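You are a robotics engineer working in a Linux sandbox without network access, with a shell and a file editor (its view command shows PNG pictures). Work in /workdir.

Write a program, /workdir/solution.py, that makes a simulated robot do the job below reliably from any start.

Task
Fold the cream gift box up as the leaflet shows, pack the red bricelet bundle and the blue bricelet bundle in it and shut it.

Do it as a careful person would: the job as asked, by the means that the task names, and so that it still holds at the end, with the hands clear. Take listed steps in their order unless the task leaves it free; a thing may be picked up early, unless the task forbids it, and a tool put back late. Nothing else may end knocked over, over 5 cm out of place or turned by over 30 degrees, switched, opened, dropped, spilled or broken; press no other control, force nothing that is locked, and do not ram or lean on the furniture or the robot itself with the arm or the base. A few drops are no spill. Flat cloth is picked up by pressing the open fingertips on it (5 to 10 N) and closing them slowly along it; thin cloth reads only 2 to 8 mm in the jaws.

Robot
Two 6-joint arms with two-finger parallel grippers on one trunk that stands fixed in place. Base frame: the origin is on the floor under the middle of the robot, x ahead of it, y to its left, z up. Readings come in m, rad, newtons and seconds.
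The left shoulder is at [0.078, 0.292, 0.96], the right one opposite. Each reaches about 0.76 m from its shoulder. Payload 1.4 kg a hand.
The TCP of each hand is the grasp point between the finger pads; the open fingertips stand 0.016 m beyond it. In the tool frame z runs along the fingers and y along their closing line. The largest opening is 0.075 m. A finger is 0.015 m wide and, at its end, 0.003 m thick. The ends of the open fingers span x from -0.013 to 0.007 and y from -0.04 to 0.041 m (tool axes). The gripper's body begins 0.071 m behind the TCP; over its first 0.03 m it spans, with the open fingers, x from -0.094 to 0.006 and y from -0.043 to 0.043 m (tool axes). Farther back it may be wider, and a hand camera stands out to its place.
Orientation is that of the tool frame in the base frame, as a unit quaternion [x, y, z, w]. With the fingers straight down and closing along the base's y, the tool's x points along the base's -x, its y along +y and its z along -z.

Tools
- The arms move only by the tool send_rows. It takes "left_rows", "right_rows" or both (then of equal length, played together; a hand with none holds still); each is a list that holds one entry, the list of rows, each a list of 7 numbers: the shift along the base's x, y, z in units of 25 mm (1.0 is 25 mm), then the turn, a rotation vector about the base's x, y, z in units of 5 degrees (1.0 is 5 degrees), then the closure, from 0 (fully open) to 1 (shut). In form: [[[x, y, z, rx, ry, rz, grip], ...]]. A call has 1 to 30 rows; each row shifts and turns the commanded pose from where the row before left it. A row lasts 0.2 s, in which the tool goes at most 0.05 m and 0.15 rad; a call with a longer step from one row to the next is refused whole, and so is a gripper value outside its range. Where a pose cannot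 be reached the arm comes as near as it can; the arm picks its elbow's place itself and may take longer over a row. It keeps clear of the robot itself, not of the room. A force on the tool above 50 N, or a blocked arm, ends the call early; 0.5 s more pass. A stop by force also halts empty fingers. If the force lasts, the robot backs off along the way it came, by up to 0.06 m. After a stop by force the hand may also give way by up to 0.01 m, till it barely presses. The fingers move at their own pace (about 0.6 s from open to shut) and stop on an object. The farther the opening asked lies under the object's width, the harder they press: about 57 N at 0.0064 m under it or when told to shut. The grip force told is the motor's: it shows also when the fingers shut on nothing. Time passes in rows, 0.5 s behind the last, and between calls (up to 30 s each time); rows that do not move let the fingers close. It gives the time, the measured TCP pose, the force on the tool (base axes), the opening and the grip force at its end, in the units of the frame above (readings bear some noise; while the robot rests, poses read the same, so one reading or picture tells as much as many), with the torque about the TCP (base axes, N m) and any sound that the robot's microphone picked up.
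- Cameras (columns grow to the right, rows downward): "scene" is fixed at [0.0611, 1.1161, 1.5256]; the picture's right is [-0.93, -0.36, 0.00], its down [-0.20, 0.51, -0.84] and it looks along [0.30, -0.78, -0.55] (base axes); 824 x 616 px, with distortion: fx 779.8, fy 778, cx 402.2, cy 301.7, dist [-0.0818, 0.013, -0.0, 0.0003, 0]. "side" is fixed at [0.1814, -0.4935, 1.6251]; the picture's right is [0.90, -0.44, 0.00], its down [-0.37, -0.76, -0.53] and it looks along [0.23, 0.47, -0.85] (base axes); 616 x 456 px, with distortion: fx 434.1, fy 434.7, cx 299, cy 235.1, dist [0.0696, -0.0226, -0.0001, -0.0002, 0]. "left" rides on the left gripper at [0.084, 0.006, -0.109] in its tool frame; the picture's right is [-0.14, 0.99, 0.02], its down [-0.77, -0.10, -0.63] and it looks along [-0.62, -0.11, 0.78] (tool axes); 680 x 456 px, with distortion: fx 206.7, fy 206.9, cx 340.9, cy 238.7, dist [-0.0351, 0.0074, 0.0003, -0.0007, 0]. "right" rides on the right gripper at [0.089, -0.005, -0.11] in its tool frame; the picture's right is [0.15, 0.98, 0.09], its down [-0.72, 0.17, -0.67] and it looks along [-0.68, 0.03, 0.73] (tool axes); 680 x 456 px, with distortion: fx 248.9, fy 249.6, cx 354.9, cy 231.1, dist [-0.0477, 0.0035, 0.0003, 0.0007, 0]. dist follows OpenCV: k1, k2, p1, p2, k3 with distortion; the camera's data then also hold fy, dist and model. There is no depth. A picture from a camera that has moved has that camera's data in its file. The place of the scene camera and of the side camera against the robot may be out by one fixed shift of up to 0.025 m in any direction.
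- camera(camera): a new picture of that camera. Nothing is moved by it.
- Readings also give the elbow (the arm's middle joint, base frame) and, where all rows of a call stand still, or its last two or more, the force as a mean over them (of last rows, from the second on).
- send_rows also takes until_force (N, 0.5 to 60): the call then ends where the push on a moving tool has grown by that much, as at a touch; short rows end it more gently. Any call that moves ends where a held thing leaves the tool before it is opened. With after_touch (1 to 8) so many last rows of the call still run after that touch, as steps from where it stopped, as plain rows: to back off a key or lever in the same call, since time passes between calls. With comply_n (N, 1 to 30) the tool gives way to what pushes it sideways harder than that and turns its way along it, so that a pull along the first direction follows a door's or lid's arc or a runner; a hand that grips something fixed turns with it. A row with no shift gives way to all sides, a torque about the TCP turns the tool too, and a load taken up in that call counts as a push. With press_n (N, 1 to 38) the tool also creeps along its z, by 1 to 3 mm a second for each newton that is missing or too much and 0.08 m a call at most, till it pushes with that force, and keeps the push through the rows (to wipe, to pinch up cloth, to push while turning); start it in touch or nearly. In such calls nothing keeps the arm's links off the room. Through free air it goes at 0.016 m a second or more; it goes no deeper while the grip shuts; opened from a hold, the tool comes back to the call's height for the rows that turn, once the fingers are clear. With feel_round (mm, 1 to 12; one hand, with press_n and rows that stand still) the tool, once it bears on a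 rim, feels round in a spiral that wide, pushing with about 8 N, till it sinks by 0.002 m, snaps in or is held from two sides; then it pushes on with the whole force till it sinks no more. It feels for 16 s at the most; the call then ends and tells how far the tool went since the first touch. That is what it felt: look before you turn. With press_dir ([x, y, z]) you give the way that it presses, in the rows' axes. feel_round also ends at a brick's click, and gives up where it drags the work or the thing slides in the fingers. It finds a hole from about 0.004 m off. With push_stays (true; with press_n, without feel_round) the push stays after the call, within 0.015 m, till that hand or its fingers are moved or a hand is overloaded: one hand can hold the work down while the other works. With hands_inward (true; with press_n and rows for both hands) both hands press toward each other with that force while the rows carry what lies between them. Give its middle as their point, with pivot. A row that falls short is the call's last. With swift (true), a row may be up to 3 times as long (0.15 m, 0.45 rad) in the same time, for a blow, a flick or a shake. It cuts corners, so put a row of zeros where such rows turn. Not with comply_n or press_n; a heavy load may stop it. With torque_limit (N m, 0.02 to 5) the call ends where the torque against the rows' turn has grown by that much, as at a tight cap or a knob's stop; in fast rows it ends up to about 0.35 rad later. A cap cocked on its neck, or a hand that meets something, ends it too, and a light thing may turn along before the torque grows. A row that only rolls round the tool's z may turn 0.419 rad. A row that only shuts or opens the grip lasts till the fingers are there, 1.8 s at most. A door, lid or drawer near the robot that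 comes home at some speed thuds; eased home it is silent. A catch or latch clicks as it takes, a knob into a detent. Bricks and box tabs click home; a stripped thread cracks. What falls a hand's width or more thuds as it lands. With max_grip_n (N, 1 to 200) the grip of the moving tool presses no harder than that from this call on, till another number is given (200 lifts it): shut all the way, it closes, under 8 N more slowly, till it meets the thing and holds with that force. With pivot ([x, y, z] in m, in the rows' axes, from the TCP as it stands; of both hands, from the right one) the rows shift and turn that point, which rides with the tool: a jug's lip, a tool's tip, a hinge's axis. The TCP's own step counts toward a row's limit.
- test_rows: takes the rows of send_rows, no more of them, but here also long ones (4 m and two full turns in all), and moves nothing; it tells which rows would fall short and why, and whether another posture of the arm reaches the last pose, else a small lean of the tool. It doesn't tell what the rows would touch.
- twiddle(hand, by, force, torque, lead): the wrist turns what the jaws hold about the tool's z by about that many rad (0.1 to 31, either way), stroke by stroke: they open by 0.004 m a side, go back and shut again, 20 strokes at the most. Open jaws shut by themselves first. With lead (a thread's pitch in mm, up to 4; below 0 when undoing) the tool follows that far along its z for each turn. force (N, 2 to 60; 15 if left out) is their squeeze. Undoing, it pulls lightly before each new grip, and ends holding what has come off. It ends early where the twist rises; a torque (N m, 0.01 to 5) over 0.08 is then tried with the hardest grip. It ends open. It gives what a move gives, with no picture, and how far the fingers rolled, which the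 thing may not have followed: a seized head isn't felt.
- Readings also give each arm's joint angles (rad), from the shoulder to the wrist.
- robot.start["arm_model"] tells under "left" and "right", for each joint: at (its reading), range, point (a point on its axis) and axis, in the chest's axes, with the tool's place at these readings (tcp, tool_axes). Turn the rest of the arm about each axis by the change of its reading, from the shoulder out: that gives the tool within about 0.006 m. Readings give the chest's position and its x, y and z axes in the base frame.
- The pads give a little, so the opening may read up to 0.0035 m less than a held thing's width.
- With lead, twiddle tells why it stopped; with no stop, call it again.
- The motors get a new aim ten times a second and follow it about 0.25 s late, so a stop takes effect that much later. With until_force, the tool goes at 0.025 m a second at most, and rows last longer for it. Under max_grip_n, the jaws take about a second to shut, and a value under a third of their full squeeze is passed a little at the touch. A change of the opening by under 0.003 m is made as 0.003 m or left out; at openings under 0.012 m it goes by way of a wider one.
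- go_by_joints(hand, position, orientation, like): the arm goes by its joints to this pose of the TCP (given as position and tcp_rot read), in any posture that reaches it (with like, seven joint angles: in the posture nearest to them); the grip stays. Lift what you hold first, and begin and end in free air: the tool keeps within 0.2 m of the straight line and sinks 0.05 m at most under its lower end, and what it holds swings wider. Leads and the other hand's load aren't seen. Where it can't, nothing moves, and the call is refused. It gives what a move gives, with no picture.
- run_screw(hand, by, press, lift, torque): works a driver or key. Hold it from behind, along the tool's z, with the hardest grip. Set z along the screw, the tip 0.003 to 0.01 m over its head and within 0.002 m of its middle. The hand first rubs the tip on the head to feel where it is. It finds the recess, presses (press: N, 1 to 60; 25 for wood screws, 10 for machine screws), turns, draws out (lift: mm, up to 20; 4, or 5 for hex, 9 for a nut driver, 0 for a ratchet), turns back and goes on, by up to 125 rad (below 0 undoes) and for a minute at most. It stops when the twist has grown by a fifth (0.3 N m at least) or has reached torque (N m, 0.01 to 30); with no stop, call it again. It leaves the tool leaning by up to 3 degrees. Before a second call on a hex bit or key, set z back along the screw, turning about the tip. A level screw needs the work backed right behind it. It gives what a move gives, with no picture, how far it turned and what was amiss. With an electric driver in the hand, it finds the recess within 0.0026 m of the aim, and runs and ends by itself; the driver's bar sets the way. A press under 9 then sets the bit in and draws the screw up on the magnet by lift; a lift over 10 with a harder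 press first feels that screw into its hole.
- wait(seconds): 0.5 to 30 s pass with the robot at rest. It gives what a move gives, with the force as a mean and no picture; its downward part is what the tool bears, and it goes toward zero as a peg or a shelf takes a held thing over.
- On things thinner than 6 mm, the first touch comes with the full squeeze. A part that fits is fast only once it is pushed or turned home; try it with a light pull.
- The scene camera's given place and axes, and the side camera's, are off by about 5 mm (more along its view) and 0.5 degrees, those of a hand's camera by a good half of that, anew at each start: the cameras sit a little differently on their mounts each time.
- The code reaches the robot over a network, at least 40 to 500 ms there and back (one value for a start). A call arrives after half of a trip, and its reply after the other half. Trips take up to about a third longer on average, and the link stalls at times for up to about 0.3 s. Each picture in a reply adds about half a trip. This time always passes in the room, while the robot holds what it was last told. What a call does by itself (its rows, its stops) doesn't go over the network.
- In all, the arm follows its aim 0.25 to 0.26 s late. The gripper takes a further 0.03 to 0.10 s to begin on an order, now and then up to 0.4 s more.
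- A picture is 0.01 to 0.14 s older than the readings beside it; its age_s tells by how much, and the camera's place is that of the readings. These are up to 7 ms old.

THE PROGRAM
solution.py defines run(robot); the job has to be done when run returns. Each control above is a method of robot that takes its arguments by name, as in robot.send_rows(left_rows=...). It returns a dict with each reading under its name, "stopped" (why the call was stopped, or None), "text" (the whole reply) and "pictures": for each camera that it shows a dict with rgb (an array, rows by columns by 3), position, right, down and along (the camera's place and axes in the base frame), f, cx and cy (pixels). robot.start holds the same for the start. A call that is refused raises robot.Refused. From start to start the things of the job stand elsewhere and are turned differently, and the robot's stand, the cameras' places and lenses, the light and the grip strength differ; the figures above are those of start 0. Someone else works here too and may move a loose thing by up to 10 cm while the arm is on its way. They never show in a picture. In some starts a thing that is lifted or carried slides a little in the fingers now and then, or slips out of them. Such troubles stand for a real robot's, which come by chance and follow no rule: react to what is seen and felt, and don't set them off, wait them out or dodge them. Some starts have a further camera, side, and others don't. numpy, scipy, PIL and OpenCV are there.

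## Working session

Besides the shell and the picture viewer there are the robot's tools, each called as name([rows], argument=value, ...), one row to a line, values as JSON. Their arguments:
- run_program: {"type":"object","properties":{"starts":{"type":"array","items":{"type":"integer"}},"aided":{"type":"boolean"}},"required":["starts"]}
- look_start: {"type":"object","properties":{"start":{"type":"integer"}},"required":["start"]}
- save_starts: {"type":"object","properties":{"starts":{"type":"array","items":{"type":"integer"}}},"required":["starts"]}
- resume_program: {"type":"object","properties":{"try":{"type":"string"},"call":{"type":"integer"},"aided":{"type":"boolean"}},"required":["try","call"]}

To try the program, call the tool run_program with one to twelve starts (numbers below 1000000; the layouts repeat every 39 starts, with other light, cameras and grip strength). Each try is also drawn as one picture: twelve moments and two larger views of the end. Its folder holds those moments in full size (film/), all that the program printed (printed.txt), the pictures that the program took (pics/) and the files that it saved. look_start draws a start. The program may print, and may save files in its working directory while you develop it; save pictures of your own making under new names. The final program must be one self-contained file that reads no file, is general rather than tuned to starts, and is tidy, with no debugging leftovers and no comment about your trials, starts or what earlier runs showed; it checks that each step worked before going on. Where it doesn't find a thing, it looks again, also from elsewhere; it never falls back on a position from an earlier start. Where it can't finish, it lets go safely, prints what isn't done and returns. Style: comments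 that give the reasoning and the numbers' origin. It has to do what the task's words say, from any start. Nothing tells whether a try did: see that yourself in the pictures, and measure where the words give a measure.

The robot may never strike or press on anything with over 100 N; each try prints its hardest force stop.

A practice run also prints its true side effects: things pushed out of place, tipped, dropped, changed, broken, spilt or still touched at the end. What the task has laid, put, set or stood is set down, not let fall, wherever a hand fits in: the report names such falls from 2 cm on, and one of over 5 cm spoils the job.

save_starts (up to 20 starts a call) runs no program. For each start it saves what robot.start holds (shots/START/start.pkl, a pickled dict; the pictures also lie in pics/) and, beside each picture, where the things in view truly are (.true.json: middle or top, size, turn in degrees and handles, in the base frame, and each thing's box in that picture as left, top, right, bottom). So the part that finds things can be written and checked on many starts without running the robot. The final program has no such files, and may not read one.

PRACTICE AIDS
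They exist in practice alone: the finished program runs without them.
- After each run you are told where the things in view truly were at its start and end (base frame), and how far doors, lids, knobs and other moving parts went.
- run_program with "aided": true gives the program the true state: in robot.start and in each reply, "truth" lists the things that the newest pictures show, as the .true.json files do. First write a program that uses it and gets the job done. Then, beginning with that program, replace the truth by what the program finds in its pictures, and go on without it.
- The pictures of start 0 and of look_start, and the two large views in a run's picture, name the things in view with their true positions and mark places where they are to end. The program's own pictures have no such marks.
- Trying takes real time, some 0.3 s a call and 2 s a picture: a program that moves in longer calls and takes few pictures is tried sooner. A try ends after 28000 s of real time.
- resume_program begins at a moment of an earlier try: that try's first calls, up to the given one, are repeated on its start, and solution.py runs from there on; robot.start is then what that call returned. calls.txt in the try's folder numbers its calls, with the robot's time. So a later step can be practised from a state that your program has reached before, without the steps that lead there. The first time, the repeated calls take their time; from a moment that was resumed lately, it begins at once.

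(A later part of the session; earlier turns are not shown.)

```bash
cd /workdir && ls && wc src/*.py && cat dev/x2.py && cat mk.sh && cat tmp/s.sh
```

```text
__pycache__
dev
mk.sh
pics
runs
shots
solution.py
src
src_101
src_102
src_105
src_109
start0
tmp
    97    319   2798 src/a_head.py
   340   2242  18096 src/b_arm.py
   187   1068   8261 src/c_box.py
   348   2169  18217 src/d_see.py
   140    935   7011 src/e_table.py
   148   1023   8290 src/f_bench.py
   581   3831  32289 src/g_fold.py
   455   3070  26107 src/h_job.py
  2296  14657 121069 total
import copy
USE_TRUTH=False; RESUME=None; LAST=99; TRIES=6; SNAP={}
TR=open('trace.txt','w'); SEEN={}; LOOKS=[]; J=None
_print=print
def print(*a,**k):
    _print(*a,**k)
    if 'file' not in k: _print('  >>',*a,file=TR,flush=True)
def ints(v): return ','.join(str(int(round(x))) for x in np.ravel(v))
def tname(k):
    if isinstance(k,tuple): return ('left ' if k[1]*J.box.way<0 else 'right ')+{'wall':'side','wing':'lid wing'}.get(k[0],k[0])
    return {'front':'front wall','rim':'wall top','inner':'inner wall','back':'back wall','flap':'lid flap'}.get(k,k)
def short(k): return (('n' if k[1]<0 else 'f')+{'wall':'W','wing':'G','front ear':'FE','back ear':'BE'}[k[0]]) if isinstance(k,tuple) else k
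def tfolds(): return {k:SPY.T[tname(k)]['now'] for k in J.box.folds if tname(k) in SPY.T}
def mine(p): return J.g[0]+yawed(J.g[1])@(np.array(p)-J.g[2])
def tpose():
    b=SPY.T['box']; return mine([*b['centre'][:2],J.g[2][2]]),J.box.yaw+wrapped(b['yaw']+J.g[1]-J.box.yaw,180)
def NOTE(tag,*vals):
    t=f'#{SPY.n} {tag} '+' '.join(ints(v) if np.ndim(v) else v if isinstance(v,str) else f'{v:.3g}' for v in vals)
    if SPY.T and J.g:
        f={k:v for k,v in tfolds().items() if abs(v-SEEN.get(k,0))>2}; SEEN.update(f); c,y=tpose()
        t+=' | '+' '.join(f'{short(k)}={v:.0f}' for k,v in f.items())+f" | d{ints(J.box.from_base(c)[:2]*1000)},{y-J.box.yaw:.0f}"+(f" t{SPY.T['box']['tilt']}" if SPY.T['box']['tilt'] else '')
    if tag!='look': t+=' | '+' '.join(ints(h.tip*1000) for h in J.hands)
    print(t,file=TR,flush=True)
    if tag in SNAP: [cv2.imwrite(f'snap_{tag}{SPY.n}_{c}.png',SPY.r.camera(camera=c)['pictures'][c]['rgb'][...,::-1]) for c in SNAP[tag]]
class DevJob(Job):
    def look(s,*creases):
        b=s.box; rec=dict(n=SPY.n,centre=b.centre,yaw=b.yaw,folds=dict(b.folds),creases=creases); q=0; V=None
        try: V=Job.look(s,*creases); q=s.clarity
        except Setback:
            if not(USE_TRUTH and SPY.T): raise
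        finally:
            LOOKS.append(rec); ks=dict.fromkeys(k for c in creases for k in c)
            NOTE('look',f'q{q:.2f}',[*b.centre[:2]*1000,b.yaw],*[f'{short(k)}~{b.folds[k]:.0f}' for k in ks])
            if SPY.T: rec.update(tf=tfolds(),tp=tpose())
        if USE_TRUTH and SPY.T:
            b.folds.update(tfolds()); c,y=tpose()
            if norm(c-b.centre)>.005 or abs(y-b.yaw)>2: b.centre,b.yaw=c,y
        return V
    def survey(s):
        if RESUME:
            robot=SPY; fs=[pickle.load(open(f'/workdir/runs/{RESUME}/{f}','rb')) for f in os.listdir(f'/workdir/runs/{RESUME}') if f.startswith('state')]
            d=min(fs,key=lambda d:abs(d['time']-robot.start['time'])); SPY.n=d['n']; s.first=d['index']; SPY.T={**d['T'],**SPY.T} if SPY.T else {}
            restore(s,d); return True
        s.first=0; s.g=None; Job.survey(s); b=s.box
        if SPY.T:
            t=SPY.T['box']; v=np.subtract(SPY.T['lid']['centre'],t['centre']); s.g=(b.centre.copy(),wrapped(b.yaw-heading(v)+90,180),np.array([*t['centre'][:2],t['foot_top_z'][0]]))
            NOTE('survey',b.pattern.size*1000,np.array(t['size'][:2])*1000,*[min(([*(mine(t['centre'])-x.centre)[:2]*1000,wrapped(t['yaw']+J.g[1]-heading(x.along),180)] for t in SPY.B),key=norm) for x in s.bundles.values()])
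        return True
    def list_steps(s):
        S=Job.list_steps(s); F=S[0].act.func.__self__
        for x in S[:s.first]:
            for c in x.creases[:1]: F.felt[list(c)[0]]=F.felt[list(c)[-1]]=1
        return [x._replace(done=lambda:True) if i<s.first else x for i,x in enumerate(S)]
    def do_step(s,P,i,again):
        if i>=LAST or again>=TRIES: raise SystemExit(f'STOP at {i}')
        if not again:
            pickle.dump(dict(snapshot(s),time=s.rig.reply['time'],n=SPY.n,index=i,T=SPY.T),open(f'state{i}.pkl','wb'))
            print(f'== {i} {P.steps[i].name} #{SPY.n}',file=TR)
        return Job.do_step(s,P,i,again)
def main(robot):
    global J
    J=DevJob(robot); J.g=None
    try: u=J.work(); J.stand_back(); SEEN.clear(); NOTE('end'); print('UNDONE',u[0]) if u else print('ALL DONE')
    except SystemExit as e: print(e)
    finally: pickle.dump(LOOKS,open('looks.pkl','wb'))
cat src/[a-y]_*.py dev/wrap.py dev/$1.py > solution.py && python3 tmp/lint.py
python3 /workdir/tmp/sum.py "$@" | sed -E 's/ (n|f)(FE|BE)-?[0-9]+(\/-?[0-9]+)?//g; s/\[([0-9]+)#[0-9]+\]/[\1]/g; s/ (back|lid)-?[0-9]?[0-9](\/-?[0-9]+)? (lid-?[0-9](\/-?[0-9]+)?) / /g; s/ moved-?[0-9],-?[0-9]\b//g'
```

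```bash
cd /workdir && cat src/g_fold.py | head -c 29000
```

```text
# --------------------------------------------------------------------------------------
# The folds. All places and directions here are in the frame of the box.
# --------------------------------------------------------------------------------------

X, Y = AHEAD, LEFT
SPRING_BACK = 0.58        # let go, a crease keeps this much of the angle at which it was held
EARS = ("front ear", "back ear")
END = {TRAY: -Y, LID: Y}  # each hand leans toward its own end, away from the other hand


def at(x, y, z=0.0):
    return np.array([x, y, z])


def holding(role, lean=41, inward=8):
    """The gripper's body, which stands out opposite the camera, turns away from the other hand."""
    return stance(-END[role] * 0.3 - X, END[role] * lean - X * inward)


def astride(lean):
    """The jaws open along y, and the wrist leans along y by this angle."""
    return tipped(Y * lean) @ stance(-X, -X * 6)


def scooping(out, side, lean):
    """The flat pad of the outer finger faces a panel's edge, undercutting it by 8 degrees.

    The pad's lower corner goes first, so that the finger cannot ride up over the edge.
    """
    return from_rotvec(np.radians(0.3 * lean) * np.cross(out, side)) @ tipped(out * 8) @ stance(side, side * lean)


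class Crease(NamedTuple):
    """A crease seen along its line; angles count from the flat panel upward."""
    hinge: np.ndarray
    out: np.ndarray

    def ray(self, angle):
        return self.out * cos(angle) + UP * sin(angle)

    def at(self, radius, angle):
        return self.hinge + radius * self.ray(angle)

    def radius(self, point):
        return np.hypot((point - self.hinge) @ UP, (point - self.hinge) @ self.out)

    def angle(self, point):
        return 90 - heading([(point - self.hinge) @ UP, (point - self.hinge) @ self.out])


class PanelJob(NamedTuple):
    """A panel, and how the hands stand to fold it."""
    name: object
    role: int              # the hand that folds it
    crease: Crease
    height: float          # from the crease to the panel's edge
    axes: np.ndarray
    held: np.ndarray       # where the other hand holds the blank down
    holding: np.ndarray

    def start(self, angle=0):
        """Where the finger comes down beside the panel."""
        return self.crease.at(self.height * cos(angle) + 0.015, 0)


class Folds:
    """The hands' moves for each fold.

    A fresh crease gives at about 0.25 N m, which is 5 N at a wall's edge, and is soft after
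    that. As it springs back, a wall that is to stand upright has to be bent to 155 degrees or
    more, and held there for two seconds. Each move leaves the folds that it expects in the
    model of the box, for the next look to check.
    """

    def __init__(self, bench):
        self.rig, self.box, self.hands = bench.rig, bench.box, bench.hands
        self.width, self.depth, self.height = self.box.pattern.size
        self.lid_start = self.depth / 2 + self.height
        self.lid_width, self.lid_length = self.width - 0.0088, self.depth - 0.01
        self.lid_end = self.lid_start + self.lid_length
        self.flap = self.height - 0.009
        self.front = Crease(at(-0.008, -self.depth / 2, CARD / 2), -Y)
        self.back = Crease(at(-0.008, self.depth / 2), Y)
        self.lid_hinge = Crease(self.back.at(self.height, 90), Y)
        self.rim = at(-0.008, (RIM - self.depth) / 2, self.height)
        self.felt = dict.fromkeys(self.box.folds, 0)  # how often each crease was felt to go all the way
        self.started = set()                          # the sides on which the wing stands off the lid

    def together(self, ways, **options):
        self.rig.move({own.hand: map(own.to_base, way) for own, way in ways.items()}, **options)

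    def approach(self, goals):
        """Bring the hands over all walls to these waypoints."""
        self.rig.deploy({own.hand: own.to_base(goal._replace(over=goal.over or HIGH))
                         for own, goal in goals.items()})

    @staticmethod
    def above(place, axes):
        """The shut fingers, ready to press on a place."""
        return To(place + UP * 0.015, axes, 0.0, finger=NONE)

    @staticmethod
    def hold(hand, place, force):
        hand.move(To(place - UP * 0.002), To(push=-UP * force), speed=0.03)

    def withdraw(self):
        """Take the push off gently where the tips have got to, and go straight up."""
        self.together({hand: [To(hand.tip, push=NONE, rows=7),
                              To(level(hand.tip) + UP * max(HIGH, hand.tip[2]))] for hand in self.hands})

    @staticmethod
    def check_pinch(hand, thickness=CARD):
        """The pads give by a millimetre or so; card that is held askew reads thicker."""
        if not 0.25 * thickness < hand.opening < thickness + 0.003:
            raise Setback(f"the jaws closed to {hand.opening * 1000:.1f} mm")

    @staticmethod
    def touch_down(worker, crease):
        """Set the finger on the table. Gives the crease at the table's height as it was felt."""
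        worker.move(To(level(worker.aim) - UP * 0.004, rows=5), To(push=-UP * 4.5, rows=3))
        NOTE("down")
        if worker.tip[2] > BUNDLE_HEIGHT / 2:
            raise Setback("something lies under the finger")
        return Crease(level(crease.hinge) + UP * worker.tip[2], crease.out)

    def scoop(self, job, force, lift, goal):
        """Raise a low wall to an angle: push on its edge toward the crease, and lift harder and harder."""
        worker, holder = self.hands[job.role], self.hands[1 - job.role]
        height, out, held = job.height, job.crease.out, -UP * 26
        # A push that misses the holding finger would spin the blank round it.
        in_line = Y * (holder.tip - job.crease.hinge)[1]
        start = job.start() + UP * 0.008
        worker.move(To(start + in_line))
        crease = self.touch_down(worker, Crease(job.crease.hinge + in_line, out))
        # With less than 4 N on the table, the joints' friction may float the finger over the edge.
        # It is lost, too, if the blank gives way, so the holding finger answers all of the push but
        # the 5 N that the table's friction takes.
        self.together({worker: [To(crease.at(height - 0.002, 0), push=-out * 3 - UP * 4.5, rows=8),
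                                To(push=-out * force - UP * 4, rows=12)],
                       holder: [To(rows=8), To(push=held + out * (force - 5), rows=12)]})
        angle, foot = 0.0, worker.tip[2]
        for rows in [4] + [2] * 15:
            if angle < goal:
                worker.move(To(crease.at(height - 0.002, angle + 5), rows=rows,
                               push=crease.ray(angle + 90) * lift - crease.ray(angle) * force), patience=0)
                before, angle = angle, np.degrees((worker.tip[2] - foot) / height)
                lift += 0.06 * force if angle - before < 4 else 0.0
        NOTE("scoop", crease.radius(worker.tip) / height, angle, before, lift)
        if angle < goal or crease.angle(worker.tip) > 100 or crease.radius(worker.tip) > 1.15 * height:
            self.together({worker: [To(start + UP * HIGH, push=NONE, rows=8)], holder: [To(push=held, rows=2)]})
            raise Setback("the finger has lost the panel's edge")
        self.together({worker: [To(worker.tip, push=NONE, rows=8), To(level(start) + UP * worker.tip[2]), To(start)],
                       holder: [To(push=held, rows=8)]})

    @staticmethod
    def crank(worker, crease, radius, goal, steady=None):
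        """Push a panel round to an angle, always square to where the finger has got to.

        A further push is either `steady`, or drags the finger along the panel to its radius.
        """
        force, angle = 3.0, crease.angle(worker.tip)
        for _ in range(20):
            if angle >= goal:
                return
            drag = crease.ray(angle) * np.clip(500 * (radius - crease.radius(worker.tip)), -4, 4)
            worker.move(To(crease.at(radius, angle + 15), rows=3,
                           push=crease.ray(angle + 100) * force + (drag if steady is None else steady)))
            before, angle = angle, crease.angle(worker.tip)
            if angle - before < 6:
                force = min(force + 1.5, 14)

    def fold_over(self, job, moment, flat=False):
        """Bend a panel over and press it down with this moment; one that lies flat is scooped up first."""
        worker, holder = self.hands[job.role], self.hands[1 - job.role]
        height, raised = job.height, min(self.box.folds[job.name], 40)
        # The outer finger goes before the panel's edge, while the inner one spans the panel.
        self.approach({worker: To(job.start(raised) + UP * 0.012, job.axes, height + (0.01 if flat else 0.02),
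                                  finger=job.crease.out),
                       holder: self.above(job.held, job.holding)})
        self.hold(holder, job.held, 26)
        if flat:
            # At first only the very tip meets the edge and lifts it by friction, just past the 15
            # degrees at which the crease gives. That leaves the edge 3 mm or more off the table,
            # where the finger undercuts it.
            self.scoop(job, 18, 1, 22)
            self.scoop(job, 11, -1, 27)
        worker.move(To(jaws=height + 0.02))
        crease = self.touch_down(worker, job.crease)
        # The edge now stands off the table and meets the pad 16 mm up; it rolls on the pad
        # till the fingertip lies against the panel.
        radius, lower, first = height - 0.014, 0.016 * crease.ray(82), max(raised, 20)
        self.together({worker: [To(crease.at(height, first) - lower + crease.out * 0.017, push=NONE, rows=3),
                                To(crease.at(height, first) - lower, push=-crease.out * 6, rows=6)]
                       + [To(crease.at(height, angle) - lower, rows=1,
                             jaws=np.interp(angle, [first, 70], [height + 0.02, 0.04]),
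                             push=crease.ray(angle + 90) * 4 - crease.ray(angle) * 6 * cos(angle))
                          for angle in span(first + 2, 82, 5)],
                       holder: [To(rows=3), To(push=crease.out * 4 - UP * 26, rows=6)]})
        self.crank(worker, crease, radius, 135)
        lever = crease.radius(worker.tip)
        force = moment * (1 + 0.2 * self.felt[job.name]) / min(lever, radius)
        worker.move(To(crease.at(radius, 164), push=crease.ray(254) * min(force, 30)), To(rows=14))
        NOTE("pressed", crease.angle(worker.tip), lever / height)
        # With the panel under it, the finger stays some degrees over the floor.
        if 135 <= crease.angle(worker.tip) < 178 and lever < 1.2 * height:
            self.felt[job.name] += 1
            self.box.folds[job.name] = SPRING_BACK * crease.angle(worker.tip)
        self.together({worker: [To(worker.tip, push=NONE)]
                       + [To(crease.at(radius, angle)) for angle in span(125, 70, 25)]
                       + [To(crease.at(height + 0.015, 75))],
                       holder: [To(push=-UP * 14, rows=5)]}, speed=0.05)
        self.withdraw()

    def side_job(self, name, role, hinge, height, held):
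        """The hands stand one behind the other, so their wrists lean apart and away from each other."""
        side = name[1]
        return PanelJob(name, role, Crease(hinge, side * X), height, scooping(side * X, END[role], 24),
                        held, holding(1 - role, inward=8 if side == FAR else -4))

    def wall_job(self, side):
        return self.side_job(("wall", side), TRAY, at(side * self.width / 2, -0.012), self.height,
                             at(-side * (self.width / 2 - 0.035), 0.02))

    def wing_job(self, side):
        return self.side_job(("wing", side), LID, at(side * self.lid_width / 2, self.lid_end - 0.06), self.flap,
                             at(-side * (self.width / 2 - 0.04), self.lid_end - 0.085))

    def side_wall(self, job):
        # From 135 degrees on the ears lie on the blank and have to be bent back, which they stay
        # by some 42 degrees: hence the large moment.
        self.fold_over(job, 0.75, flat=self.box.folds[job.name] < 12)
        self.box.folds.update({(ear, job.name[1]): -42 for ear in EARS})

    def ear_pose(self, side, end, angle, radius=None):
        """Tip and axes that pinch an ear from above when it is turned in by this angle."""
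        along = end * Y * cos(angle) - side * X * sin(angle)
        corner = at(side * self.width / 2, end * (self.depth / 2 - CARD), self.height - 0.0195)
        # At a far ear the fingers' wider side faces the corner, where it would jam.
        return corner + along * (radius or (0.047 if side == FAR else 0.04)), stance(side * along)

    def ear_holder(self):
        return at(0, self.lid_start + 0.08), holding(LID, 26)

    def ear(self, side, end):
        worker, holder = self.hands
        name = "back ear" if end > 0 else "front ear", side
        now = self.box.folds[name]
        # The wrist cannot turn as far back as the ear may stand, so the wide jaws gather it in
        # from anywhere between -48 and 25 degrees.
        first, middle = (10, -29) if now < 20 else (now, now)
        around, axes = self.ear_pose(side, end, middle, 0.033)[0], self.ear_pose(side, end, first)[1]
        self.approach({worker: To(around + UP * 0.04, axes, 0.07 if now < 20 else 0.045, finger=NONE),
                       holder: self.above(*self.ear_holder())})
        self.hold(holder, self.ear_holder()[0], 18)
        worker.move(To(around), To(*self.ear_pose(side, end, first, 0.033), 0.025, rows=5),
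                    To(*self.ear_pose(side, end, first), rows=2), To(jaws=0.0, rows=3), speed=0.06)
        self.check_pinch(worker)
        worker.move(*(To(*self.ear_pose(side, end, angle), twist=UP * 0.07 * side * end, rows=1)
                      for angle in span(first, 165, 7)), To(rows=10))
        NOTE("twist")
        self.check_pinch(worker)
        self.felt[name] += 1
        self.box.folds[name] = SPRING_BACK * 160
        worker.move(*(To(*self.ear_pose(side, end, angle), twist=NONE, rows=1) for angle in span(165, 98, 7)),
                    To(jaws=0.02, rows=3))
        self.withdraw()

    def front_grips(self):
        """Where the lid's hand lifts the near wall, and where it then holds the floor.

        That is 56 mm clear of the back ears, unless the other hand needs the room.
        """
        return ((at(-self.width / 2, 0.01, self.height - 0.02), stance(Y, Y * 15)),
                (at(0, max(self.depth / 2 - 0.056, 0.114 - self.depth / 2)), stance(Y, Y * 37)))

    def bend_front(self):
        """Raise front and inner wall as one, and bend the inner wall over the ears.

        This long panel would buckle if it were scooped, so the box is tilted to get under it.
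        """
        worker, holder = self.hands
        front, length = self.front, 2 * self.height + 0.005
        (wall, pinching), floor = self.front_grips()
        self.approach({holder: To(wall + UP * 0.04, pinching, 0.045, finger=NONE),
                       worker: To(front.at(length + 0.025, 0) + UP * 0.008, astride(-45), 0.034, finger=-Y)})
        holder.move(To(wall), To(jaws=0.0, rows=4), To(wall + UP * 0.02, tipped(Y * 3) @ pinching, rows=4),
                    speed=0.06)
        NOTE("tilt", holder.opening * 1000)
        worker.move(To(front.at(length - 0.016, 0) + UP * 0.005), speed=0.05)
        holder.move(To(wall + UP * 0.008), To(jaws=0.03, rows=4), To(wall + UP * 0.055), speed=0.06)
        self.approach({holder: self.above(*floor)})
        self.hold(holder, floor[0], 22)
        worker.move(*(To(front.at(length - 0.02, angle), astride(np.interp(angle, [30, 88], [-45, -5])),
                         push=front.ray(angle + 90) * 3, rows=1) for angle in span(8, 88, 4)))
        NOTE("up")
        top = Crease(front.at(self.height, 90), -Y)
        self.crank(worker, top, 0.036, 188, Y * 3)
        worker.move(To(rows=8))
        NOTE("over")
        self.felt["rim"] += top.angle(worker.tip) > 165
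        worker.move(To(worker.tip, push=NONE),
                    *(To(top.at(0.034, angle) - Y * 0.0002 * (200 - angle)) for angle in span(200, 100, 20)),
                    To(top.at(0.058, 20)))
        self.box.folds.update(front=SPRING_BACK * 88, rim=SPRING_BACK * 88)
        self.withdraw()

    def align_with_front(self, hand):
        """Jaws that have shut on the doubled front wall have drawn it exactly between them."""
        self.check_pinch(hand, RIM + CARD)
        self.box.centre = self.box.to_base(Y * (hand.tip - self.rim)[1])

    def press_rim(self, hand, force):
        """The rim is narrow: the finger is set firmly on it before the push makes it skid outward."""
        self.approach({hand: self.above(self.rim, astride(-35))})
        hand.move(To(self.rim + UP * 0.006), To(rows=1), speed=0.03)
        self.hold(hand, self.rim + level(self.rim - hand.tip) + at(0, 0.001, -0.003), force)

    def lock_front(self):
        """Take front and inner wall between the jaws, squeeze them together, press the tabs home."""
        worker, holder = self.hands
        front, radius = self.front, self.height - 0.011
        floor = self.front_grips()[1]
        self.approach({holder: self.above(*floor),
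                       worker: To(front.at(self.height + 0.01, 10), astride(-48), WIDE, over=0.11, finger=-Y)})
        self.hold(holder, floor[0], 22)
        # The outer finger raises the front wall while the inner one reaches over the inner wall.
        worker.move(*(To(front.at(radius, angle), push=front.ray(angle + 90) * min(3, angle / 25), rows=1)
                      for angle in span(12, 84, 6)))
        NOTE("up")
        # The inner fingertip has to pass over that wall's edge and come down on its face: a pad
        # that squeezed the edge would fold the rim up instead of the wall down.
        for jaws in np.r_[WIDE, span(WIDE, 0.8 * self.height, 0.012)]:
            # The joints' friction must not let the outer finger climb over the wall as the jaws close.
            sink = UP * np.clip(500 * (radius - worker.tip[2]), -4, 0)
            worker.move(To(front.at(radius, 88), astride(-62), jaws, Y * 3 + sink, rows=4), max_grip_n=20)
        NOTE("shut", worker.opening * 1000)
        worker.move(To(axes=astride(-40), push=Y * 3 - UP * 2, rows=5), To(axes=astride(0), push=Y * 2 - UP * 4, rows=9))
        NOTE("over", worker.opening * 1000)
        force = 3
        for height, jaws in ((0.55 * self.height, 0.7 * self.height), (0.017, 0.55 * self.height)):
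            place = front.at(height, 90) - Y * CARD
            worker.move(To(place, jaws=jaws, push=Y * 2 - UP * force, rows=5))
            while worker.tip[2] > height + 0.002 and force < 22:
                force += 3
                worker.move(To(push=Y * 2 - UP * force))
            NOTE("sink", force, worker.opening * 1000)
            if worker.tip[2] > height + 0.007:
                raise Setback("the inner wall does not go down")
        # The tabs scrape over the floor; rocking the wall outward lifts them on to their slots.
        push = Y * 2 - UP * 3
        for rock in (5, 8, 11):
            worker.move(To(place, astride(0), 0.014, push, rows=6, finger=-Y), To(rows=2))
            NOTE("tuck", worker.opening * 1000)
            if worker.opening > 0.03:
                raise Setback("the inner wall does not come in")
            worker.move(To(level(self.rim) + UP * worker.tip[2], jaws=0.0, push=-UP * 4, rows=2, finger=NONE),
                        To(rows=4), To(axes=astride(-rock), push=NONE, rows=4), To(rows=2), max_grip_n=200)
            worker.move(To(axes=astride(2), rows=4))
            NOTE("rock", worker.opening * 1000)
            if worker.opening < RIM + CARD:
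                break
            worker.move(To(jaws=0.024, push=push, rows=5))
        else:
            raise Setback("the tabs stick on the floor")
        self.align_with_front(worker)
        # A light squeeze keeps the tabs over their slots, while the pad drags the inner wall down.
        worker.move(To(rows=5), max_grip_n=14)
        for force in (14, 22, 28, 33):
            if self.rig.clicks < 2 and worker.tip[2] > CARD:
                worker.move(To(level(worker.aim) + UP * worker.tip[2], push=-UP * force), To(rows=2))
                NOTE("slip", force)
        worker.move(To(level(worker.aim) + UP * worker.tip[2], push=-UP * 3, rows=6))
        worker.move(To(jaws=WIDE, push=NONE, rows=8), max_grip_n=200)
        NOTE("open")
        # Slippery pads only bring the tabs to their slots; a press on the rim does the rest.
        if self.rig.clicks < 2:
            self.press_rim(worker, 14)
            NOTE("rim")
        kept = 1 if self.rig.clicks >= 2 else SPRING_BACK
        self.box.folds.update(front=kept * 90, rim=kept * 80, inner=kept * 100)
        self.withdraw()

    def reach_under(self, edge, axes):
        """Tilt the box by its front wall, so that the lid's hand gets a finger under this edge of the lid."""
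        holder, worker = self.hands
        grip, tilt = self.rim - UP * 0.03, np.interp(self.box.lid_angle, [0, 10], [7, 3])
        self.approach({holder: To(grip + UP * 0.05, astride(0), 0.045, over=0.1, finger=NONE),
                       worker: To(edge + at(0, 0.018, 0.008), axes, WIDE, finger=Y)})
        tilted = self.front.hinge + tipped(-Y * tilt) @ (grip - self.front.hinge)
        holder.move(To(grip), To(jaws=0.0, rows=4), To(tilted, astride(-tilt), rows=4), speed=0.06)
        NOTE("tilt", holder.opening * 1000)
        slid = Y * (holder.tip - tilted)[1]
        worker.move(To(edge + slid + at(0, -0.018, 0.006), push=-Y), speed=0.05)
        holder.move(To(grip + slid, astride(0), push=-UP * 10, rows=6))
        NOTE("under")
        self.box.centre = self.box.to_base(Y * (holder.tip - grip)[1])

    def flap_pose(self, lid, angle=45, out=0.0):
        """Tip and axes that pinch the flap when the lid and it are raised from the table by these angles."""
        foot = self.back.at(self.height + self.lid_length, lid)
        return foot + self.back.ray(angle) * (self.flap - 0.022 + out), astride(90 - angle)

    def pinch_flap(self):
        self.reach_under(at(self.rim[0], self.lid_end + self.flap), astride(45))
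        self.hands[LID].move(To(*self.flap_pose(12), 0.0, NONE, rows=6), To(rows=2))
        NOTE("pinch", self.hands[LID].opening * 1000)
        self.check_pinch(self.hands[LID])

    def leave_flap(self, angle):
        holder, worker = self.hands
        worker.move(To(*self.flap_pose(1, angle), twist=NONE), To(jaws=0.03, push=NONE, rows=4),
                    To(*self.flap_pose(1, angle, 0.05)))
        holder.move(To(jaws=0.03, push=NONE, rows=5))
        self.withdraw()

    def bend_back(self):
        """Raise the back wall by pulling the lid up by its flap, and lay it down again.

        The pull keeps the lid straight, so that it is the crease at the floor that gives.
        """
        holder, worker = self.hands
        back = self.back
        self.pinch_flap()
        for first, last in ((14, 92), (90, 4)):
            angles, sense = span(first, last, 3), np.sign(last - first)
            self.together({
                worker: [To(*self.flap_pose(a), push=back.ray(a) * 4 + back.ray(a + 90) * sense, rows=1)
                         for a in angles],
                holder: [To(push=-UP * 10 - Y * 3 * cos(a), rows=1) for a in angles]})
            NOTE("arc")
            self.check_pinch(worker)
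            self.felt["back"] += back.angle(worker.tip) > 75
        self.box.folds.update(back=8, flap=18)
        self.leave_flap(45)

    def bend_flap(self):
        """The flap is left springy, at some 57 degrees: its friction is what keeps the lid shut."""
        worker = self.hands[LID]
        self.pinch_flap()
        worker.move(To(*self.flap_pose(1), push=-UP * 2),
                    *(To(*self.flap_pose(1, angle), twist=X * 0.25, rows=1) for angle in span(45, 106, 5)),
                    To(rows=10))
        NOTE("bent", worker.opening * 1000)
        self.check_pinch(worker)
        self.felt["flap"] += 1
        self.box.folds["flap"] = 57
        self.leave_flap(60)

    def wing_pose(self, side, angle, lid=45, depth=0.018):
        """Tip and axes that pinch a wing's end when it is turned in, and the lid raised, by these angles."""
        turn = from_rotvec(-side * np.radians(angle) * self.back.ray(45))
        hinge = self.back.at(self.height + self.lid_length - 0.018 - depth, lid)
        hinge[0] = side * self.lid_width / 2
        # The fingers widen away from the camera; at the near wing they have to lean clear of the flap.
        lean = from_rotvec(np.radians(28 if side == NEAR else -6) * self.back.ray(135))
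        return hinge + turn @ X * side * (self.flap - 0.012), turn @ lean @ astride(45)

    def start_wing(self, side):
        """A wing is too short to be scooped. With the lid raised, it can be twisted like an ear."""
        holder, worker = self.hands
        self.reach_under(*self.wing_pose(side, 0, 0, 0))
        worker.move(*(To(*self.wing_pose(side, 0, lid), np.interp(lid, [10, 45], [WIDE, 0.02]), NONE, rows=1)
                      for lid in span(3, 45, 3)), To(jaws=0.0, rows=3), To(rows=2))
        NOTE("pinch", worker.opening * 1000)
        self.check_pinch(worker)
        twist = -side * 0.25 * self.back.ray(45)
        self.together({worker: [To(*self.wing_pose(side, angle), twist=twist, rows=1) for angle in span(0, 75, 5)]
                       + [To(rows=5)], holder: [To(push=-UP * 14, twist=-twist)]})
        NOTE("twist", worker.opening * 1000)
        self.check_pinch(worker)
        self.started.add(side)
        self.box.folds["wing", side] = rest = SPRING_BACK * 75
        worker.move(To(*self.wing_pose(side, rest), twist=NONE), To(jaws=0.03, rows=3))
        NOTE("open")
        worker.move(*(To(*self.wing_pose(side, lid - 5, lid), rows=1) for lid in span(45, 12, 2)),
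                    To(*self.wing_pose(side, 0, 10, -0.04)))
        NOTE("left")
        holder.move(To(jaws=0.03, push=NONE, twist=NONE, rows=5))
        self.withdraw()

    def lift_lid(self):
        """Lift the lid by the foot of its flap and let it down slowly.

        Its crease's friction then keeps it at some 12 degrees, so that a finger gets under it.
        """
        back, length = self.back, self.height + self.lid_length
        self.hands[LID].move(
            To(back.at(length, 3), push=-Y * 2.5),
            *(To(back.at(length, angle), push=back.ray(angle + 90) * 0.5 - back.ray(angle) * 2.5, rows=1)
              for angle in np.r_[span(5, 50, 2), span(50, 14, 2)]), speed=0.05)
        NOTE("lowered")
        self.hands[LID].move(To(back.at(length + 0.015, 13), push=NONE, rows=6), To(back.at(length + 0.03, 1)), speed=0.05)
        NOTE("left")

    def raise_lid(self):
        """Hold the box down by its rim, and swing back wall and lid up and over with a finger."""
        front_hand, back_hand = self.hands
        back, hinge, radius = self.back, self.lid_hinge, self.lid_length - 0.042
        grip, lying = self.rim - UP * 0.015, self.box.lid_angle < 45
        self.approach({back_hand: To(back.at(self.height + self.lid_length + 0.045, 2), astride(45), 0.0, finger=NONE)})
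        if lying:
            self.approach({front_hand: To(grip + UP * 0.035, astride(0), 0.03, over=0.1, finger=NONE)})
            front_hand.move(To(grip), To(jaws=0.0, rows=4), To(rows=1), speed=0.06)
            self.align_with_front(front_hand)
            front_hand.move(To(jaws=0.03, rows=4))
        self.press_rim(front_hand, 10)
        NOTE("held", (front_hand.tip - self.rim) * 1000)
        if lying:
            self.lift_lid()
        back_hand.move(To(back.at(self.height + radius + 0.022, 2), push=-Y),
                       *(To(back.at(self.height + radius + np.interp(angle, [0, 50], [0.02, 0]), angle),
                            push=back.ray(angle + 90), rows=1) for angle in span(2, 89, 3)))
        NOTE("up")
        back_hand.move(*(To(hinge.at(radius, angle), astride(np.interp(angle, [90, 135], [45, 55])),
                            push=hinge.ray(angle + 90) * 1.5, rows=1) for angle in span(93, 144, 3)))
        NOTE("lid")

    def tuck_flap(self):
        """Take the raised lid's corner between the fingers, and lead the flap in behind the front wall."""
        front_hand, back_hand = self.hands
        hinge = self.lid_hinge

        def on_flap(angle, outside, depth=0.5 * self.flap):
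            return hinge.at(self.lid_length + outside, angle) + hinge.ray(angle + 90) * depth

        # One finger goes before the flap and the other on the lid, which frees the other hand
        # to back the box up.
        front_hand.move(To(front_hand.tip, push=NONE, rows=5), To(front_hand.tip + UP * 0.018),
                        To(self.rim + at(0, -0.05, 0.025)), To(on_flap(145, 0.08, -0.005), finger=-Y),
                        To(on_flap(145, 0.06, -0.005), astride(5), 1.3 * self.flap),
              
```

```bash
cd /workdir && cat src/g_fold.py | tail -c +28950
```

```text
.005), astride(5), 1.3 * self.flap),
                        To(on_flap(145, 0.035, 0.01)), To(on_flap(148, 0.035)))
        NOTE("straddle")
        stop = self.back.at(self.height - 0.018, 90) + Y * 0.005
        back_hand.move(To(back_hand.aim + hinge.ray(45) * 0.03, push=NONE),
                       To(stop + at(0, 0.03, 0.05), astride(25)), To(stop + Y * 0.025), To(stop, push=-Y * 2))
        front_hand.move(To(on_flap(149, 0.005), push=-hinge.ray(149)), speed=0.03)
        # The flap has to stand at about 107 degrees: at 95 it lands on the rim, and past 120 it
        # loses its spring. With the give of both arms, the finger then reads 13 mm under the lid.
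        angle, force = 149.0, 1.0
        for _ in range(45):
            if front_hand.tip[2] > self.height + CARD + 0.008:
                self.together({front_hand: [To(on_flap(angle, -0.012), astride(154 - angle), rows=2,
                                               push=hinge.ray(angle + 90) - hinge.ray(angle) * force)],
                               back_hand: [To(push=-Y * max(2, 0.85 * force), rows=2)]})
                under = (on_flap(angle, 0) + Y * (back_hand.tip - stop)[1] - front_hand.tip) @ hinge.ray(angle)
                NOTE("bend", angle, force, under * 1000)
                if not -0.015 < under < 0.035:
                    raise Setback("the lid's end is not at the finger")
                force = np.clip(force + np.clip(150 * (0.0135 - under), -0.6, 0.8), 0, 13)
                angle += 2 if under > 0.012 or force == 13 else 0
        NOTE("in")
        # The hand rolls upright, so that the inner finger takes the lid further down while the
        # outer one lets go of the flap. That one comes down on the rim when the lid is level.
        push = -UP * 4
        front_hand.move(To(push=push + Y * force, rows=2))
        front_hand.move(To(front_hand.aim - Y * 0.004, astride(-3), 1.3 * self.flap + 0.004, push + Y * 2, rows=6))
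        NOTE("roll")
        self.together({front_hand: [To(self.rim + at(0, WIDE, CARD), astride(2), WIDE, push / 2, rows=6, finger=Y)],
                       back_hand: [To(push=NONE, rows=6), To(stop + Y * 0.03, rows=5)]})
        NOTE("free")

    def shut(self):
        """Swing the lid over, tuck its flap in and press it down; a lid that is nearly shut is only pressed."""
        front_hand, back_hand = self.hands
        if self.box.lid_angle < 163:
            self.raise_lid()
            self.tuck_flap()
        else:
            self.approach({front_hand: To(self.rim + at(0, WIDE, 0.04), astride(2), WIDE, over=0.12, finger=Y)})
            front_hand.move(To(self.rim + at(0, WIDE, CARD)), speed=0.03)
        # Nothing stops the lid from sinking into the box, so it is pressed no harder than needed.
        for force in span(3, 12, 1):
            if front_hand.tip[2] > self.height + CARD / 2:
                front_hand.move(To(push=-UP * force))
        front_hand.move(To(rows=10))
        NOTE("pressed")
        # Should the lid spring open, it slides past a finger that rises this high.
        self.approach({back_hand: To(at(0, self.lid_start + 0.09, 0.13), astride(10))})
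        front_hand.move(To(front_hand.tip, push=NONE, rows=4), To(front_hand.tip + UP * (self.lid_length + 0.02)))
        NOTE("left")
        self.box.folds.update(back=90, lid=90, flap=90)
```

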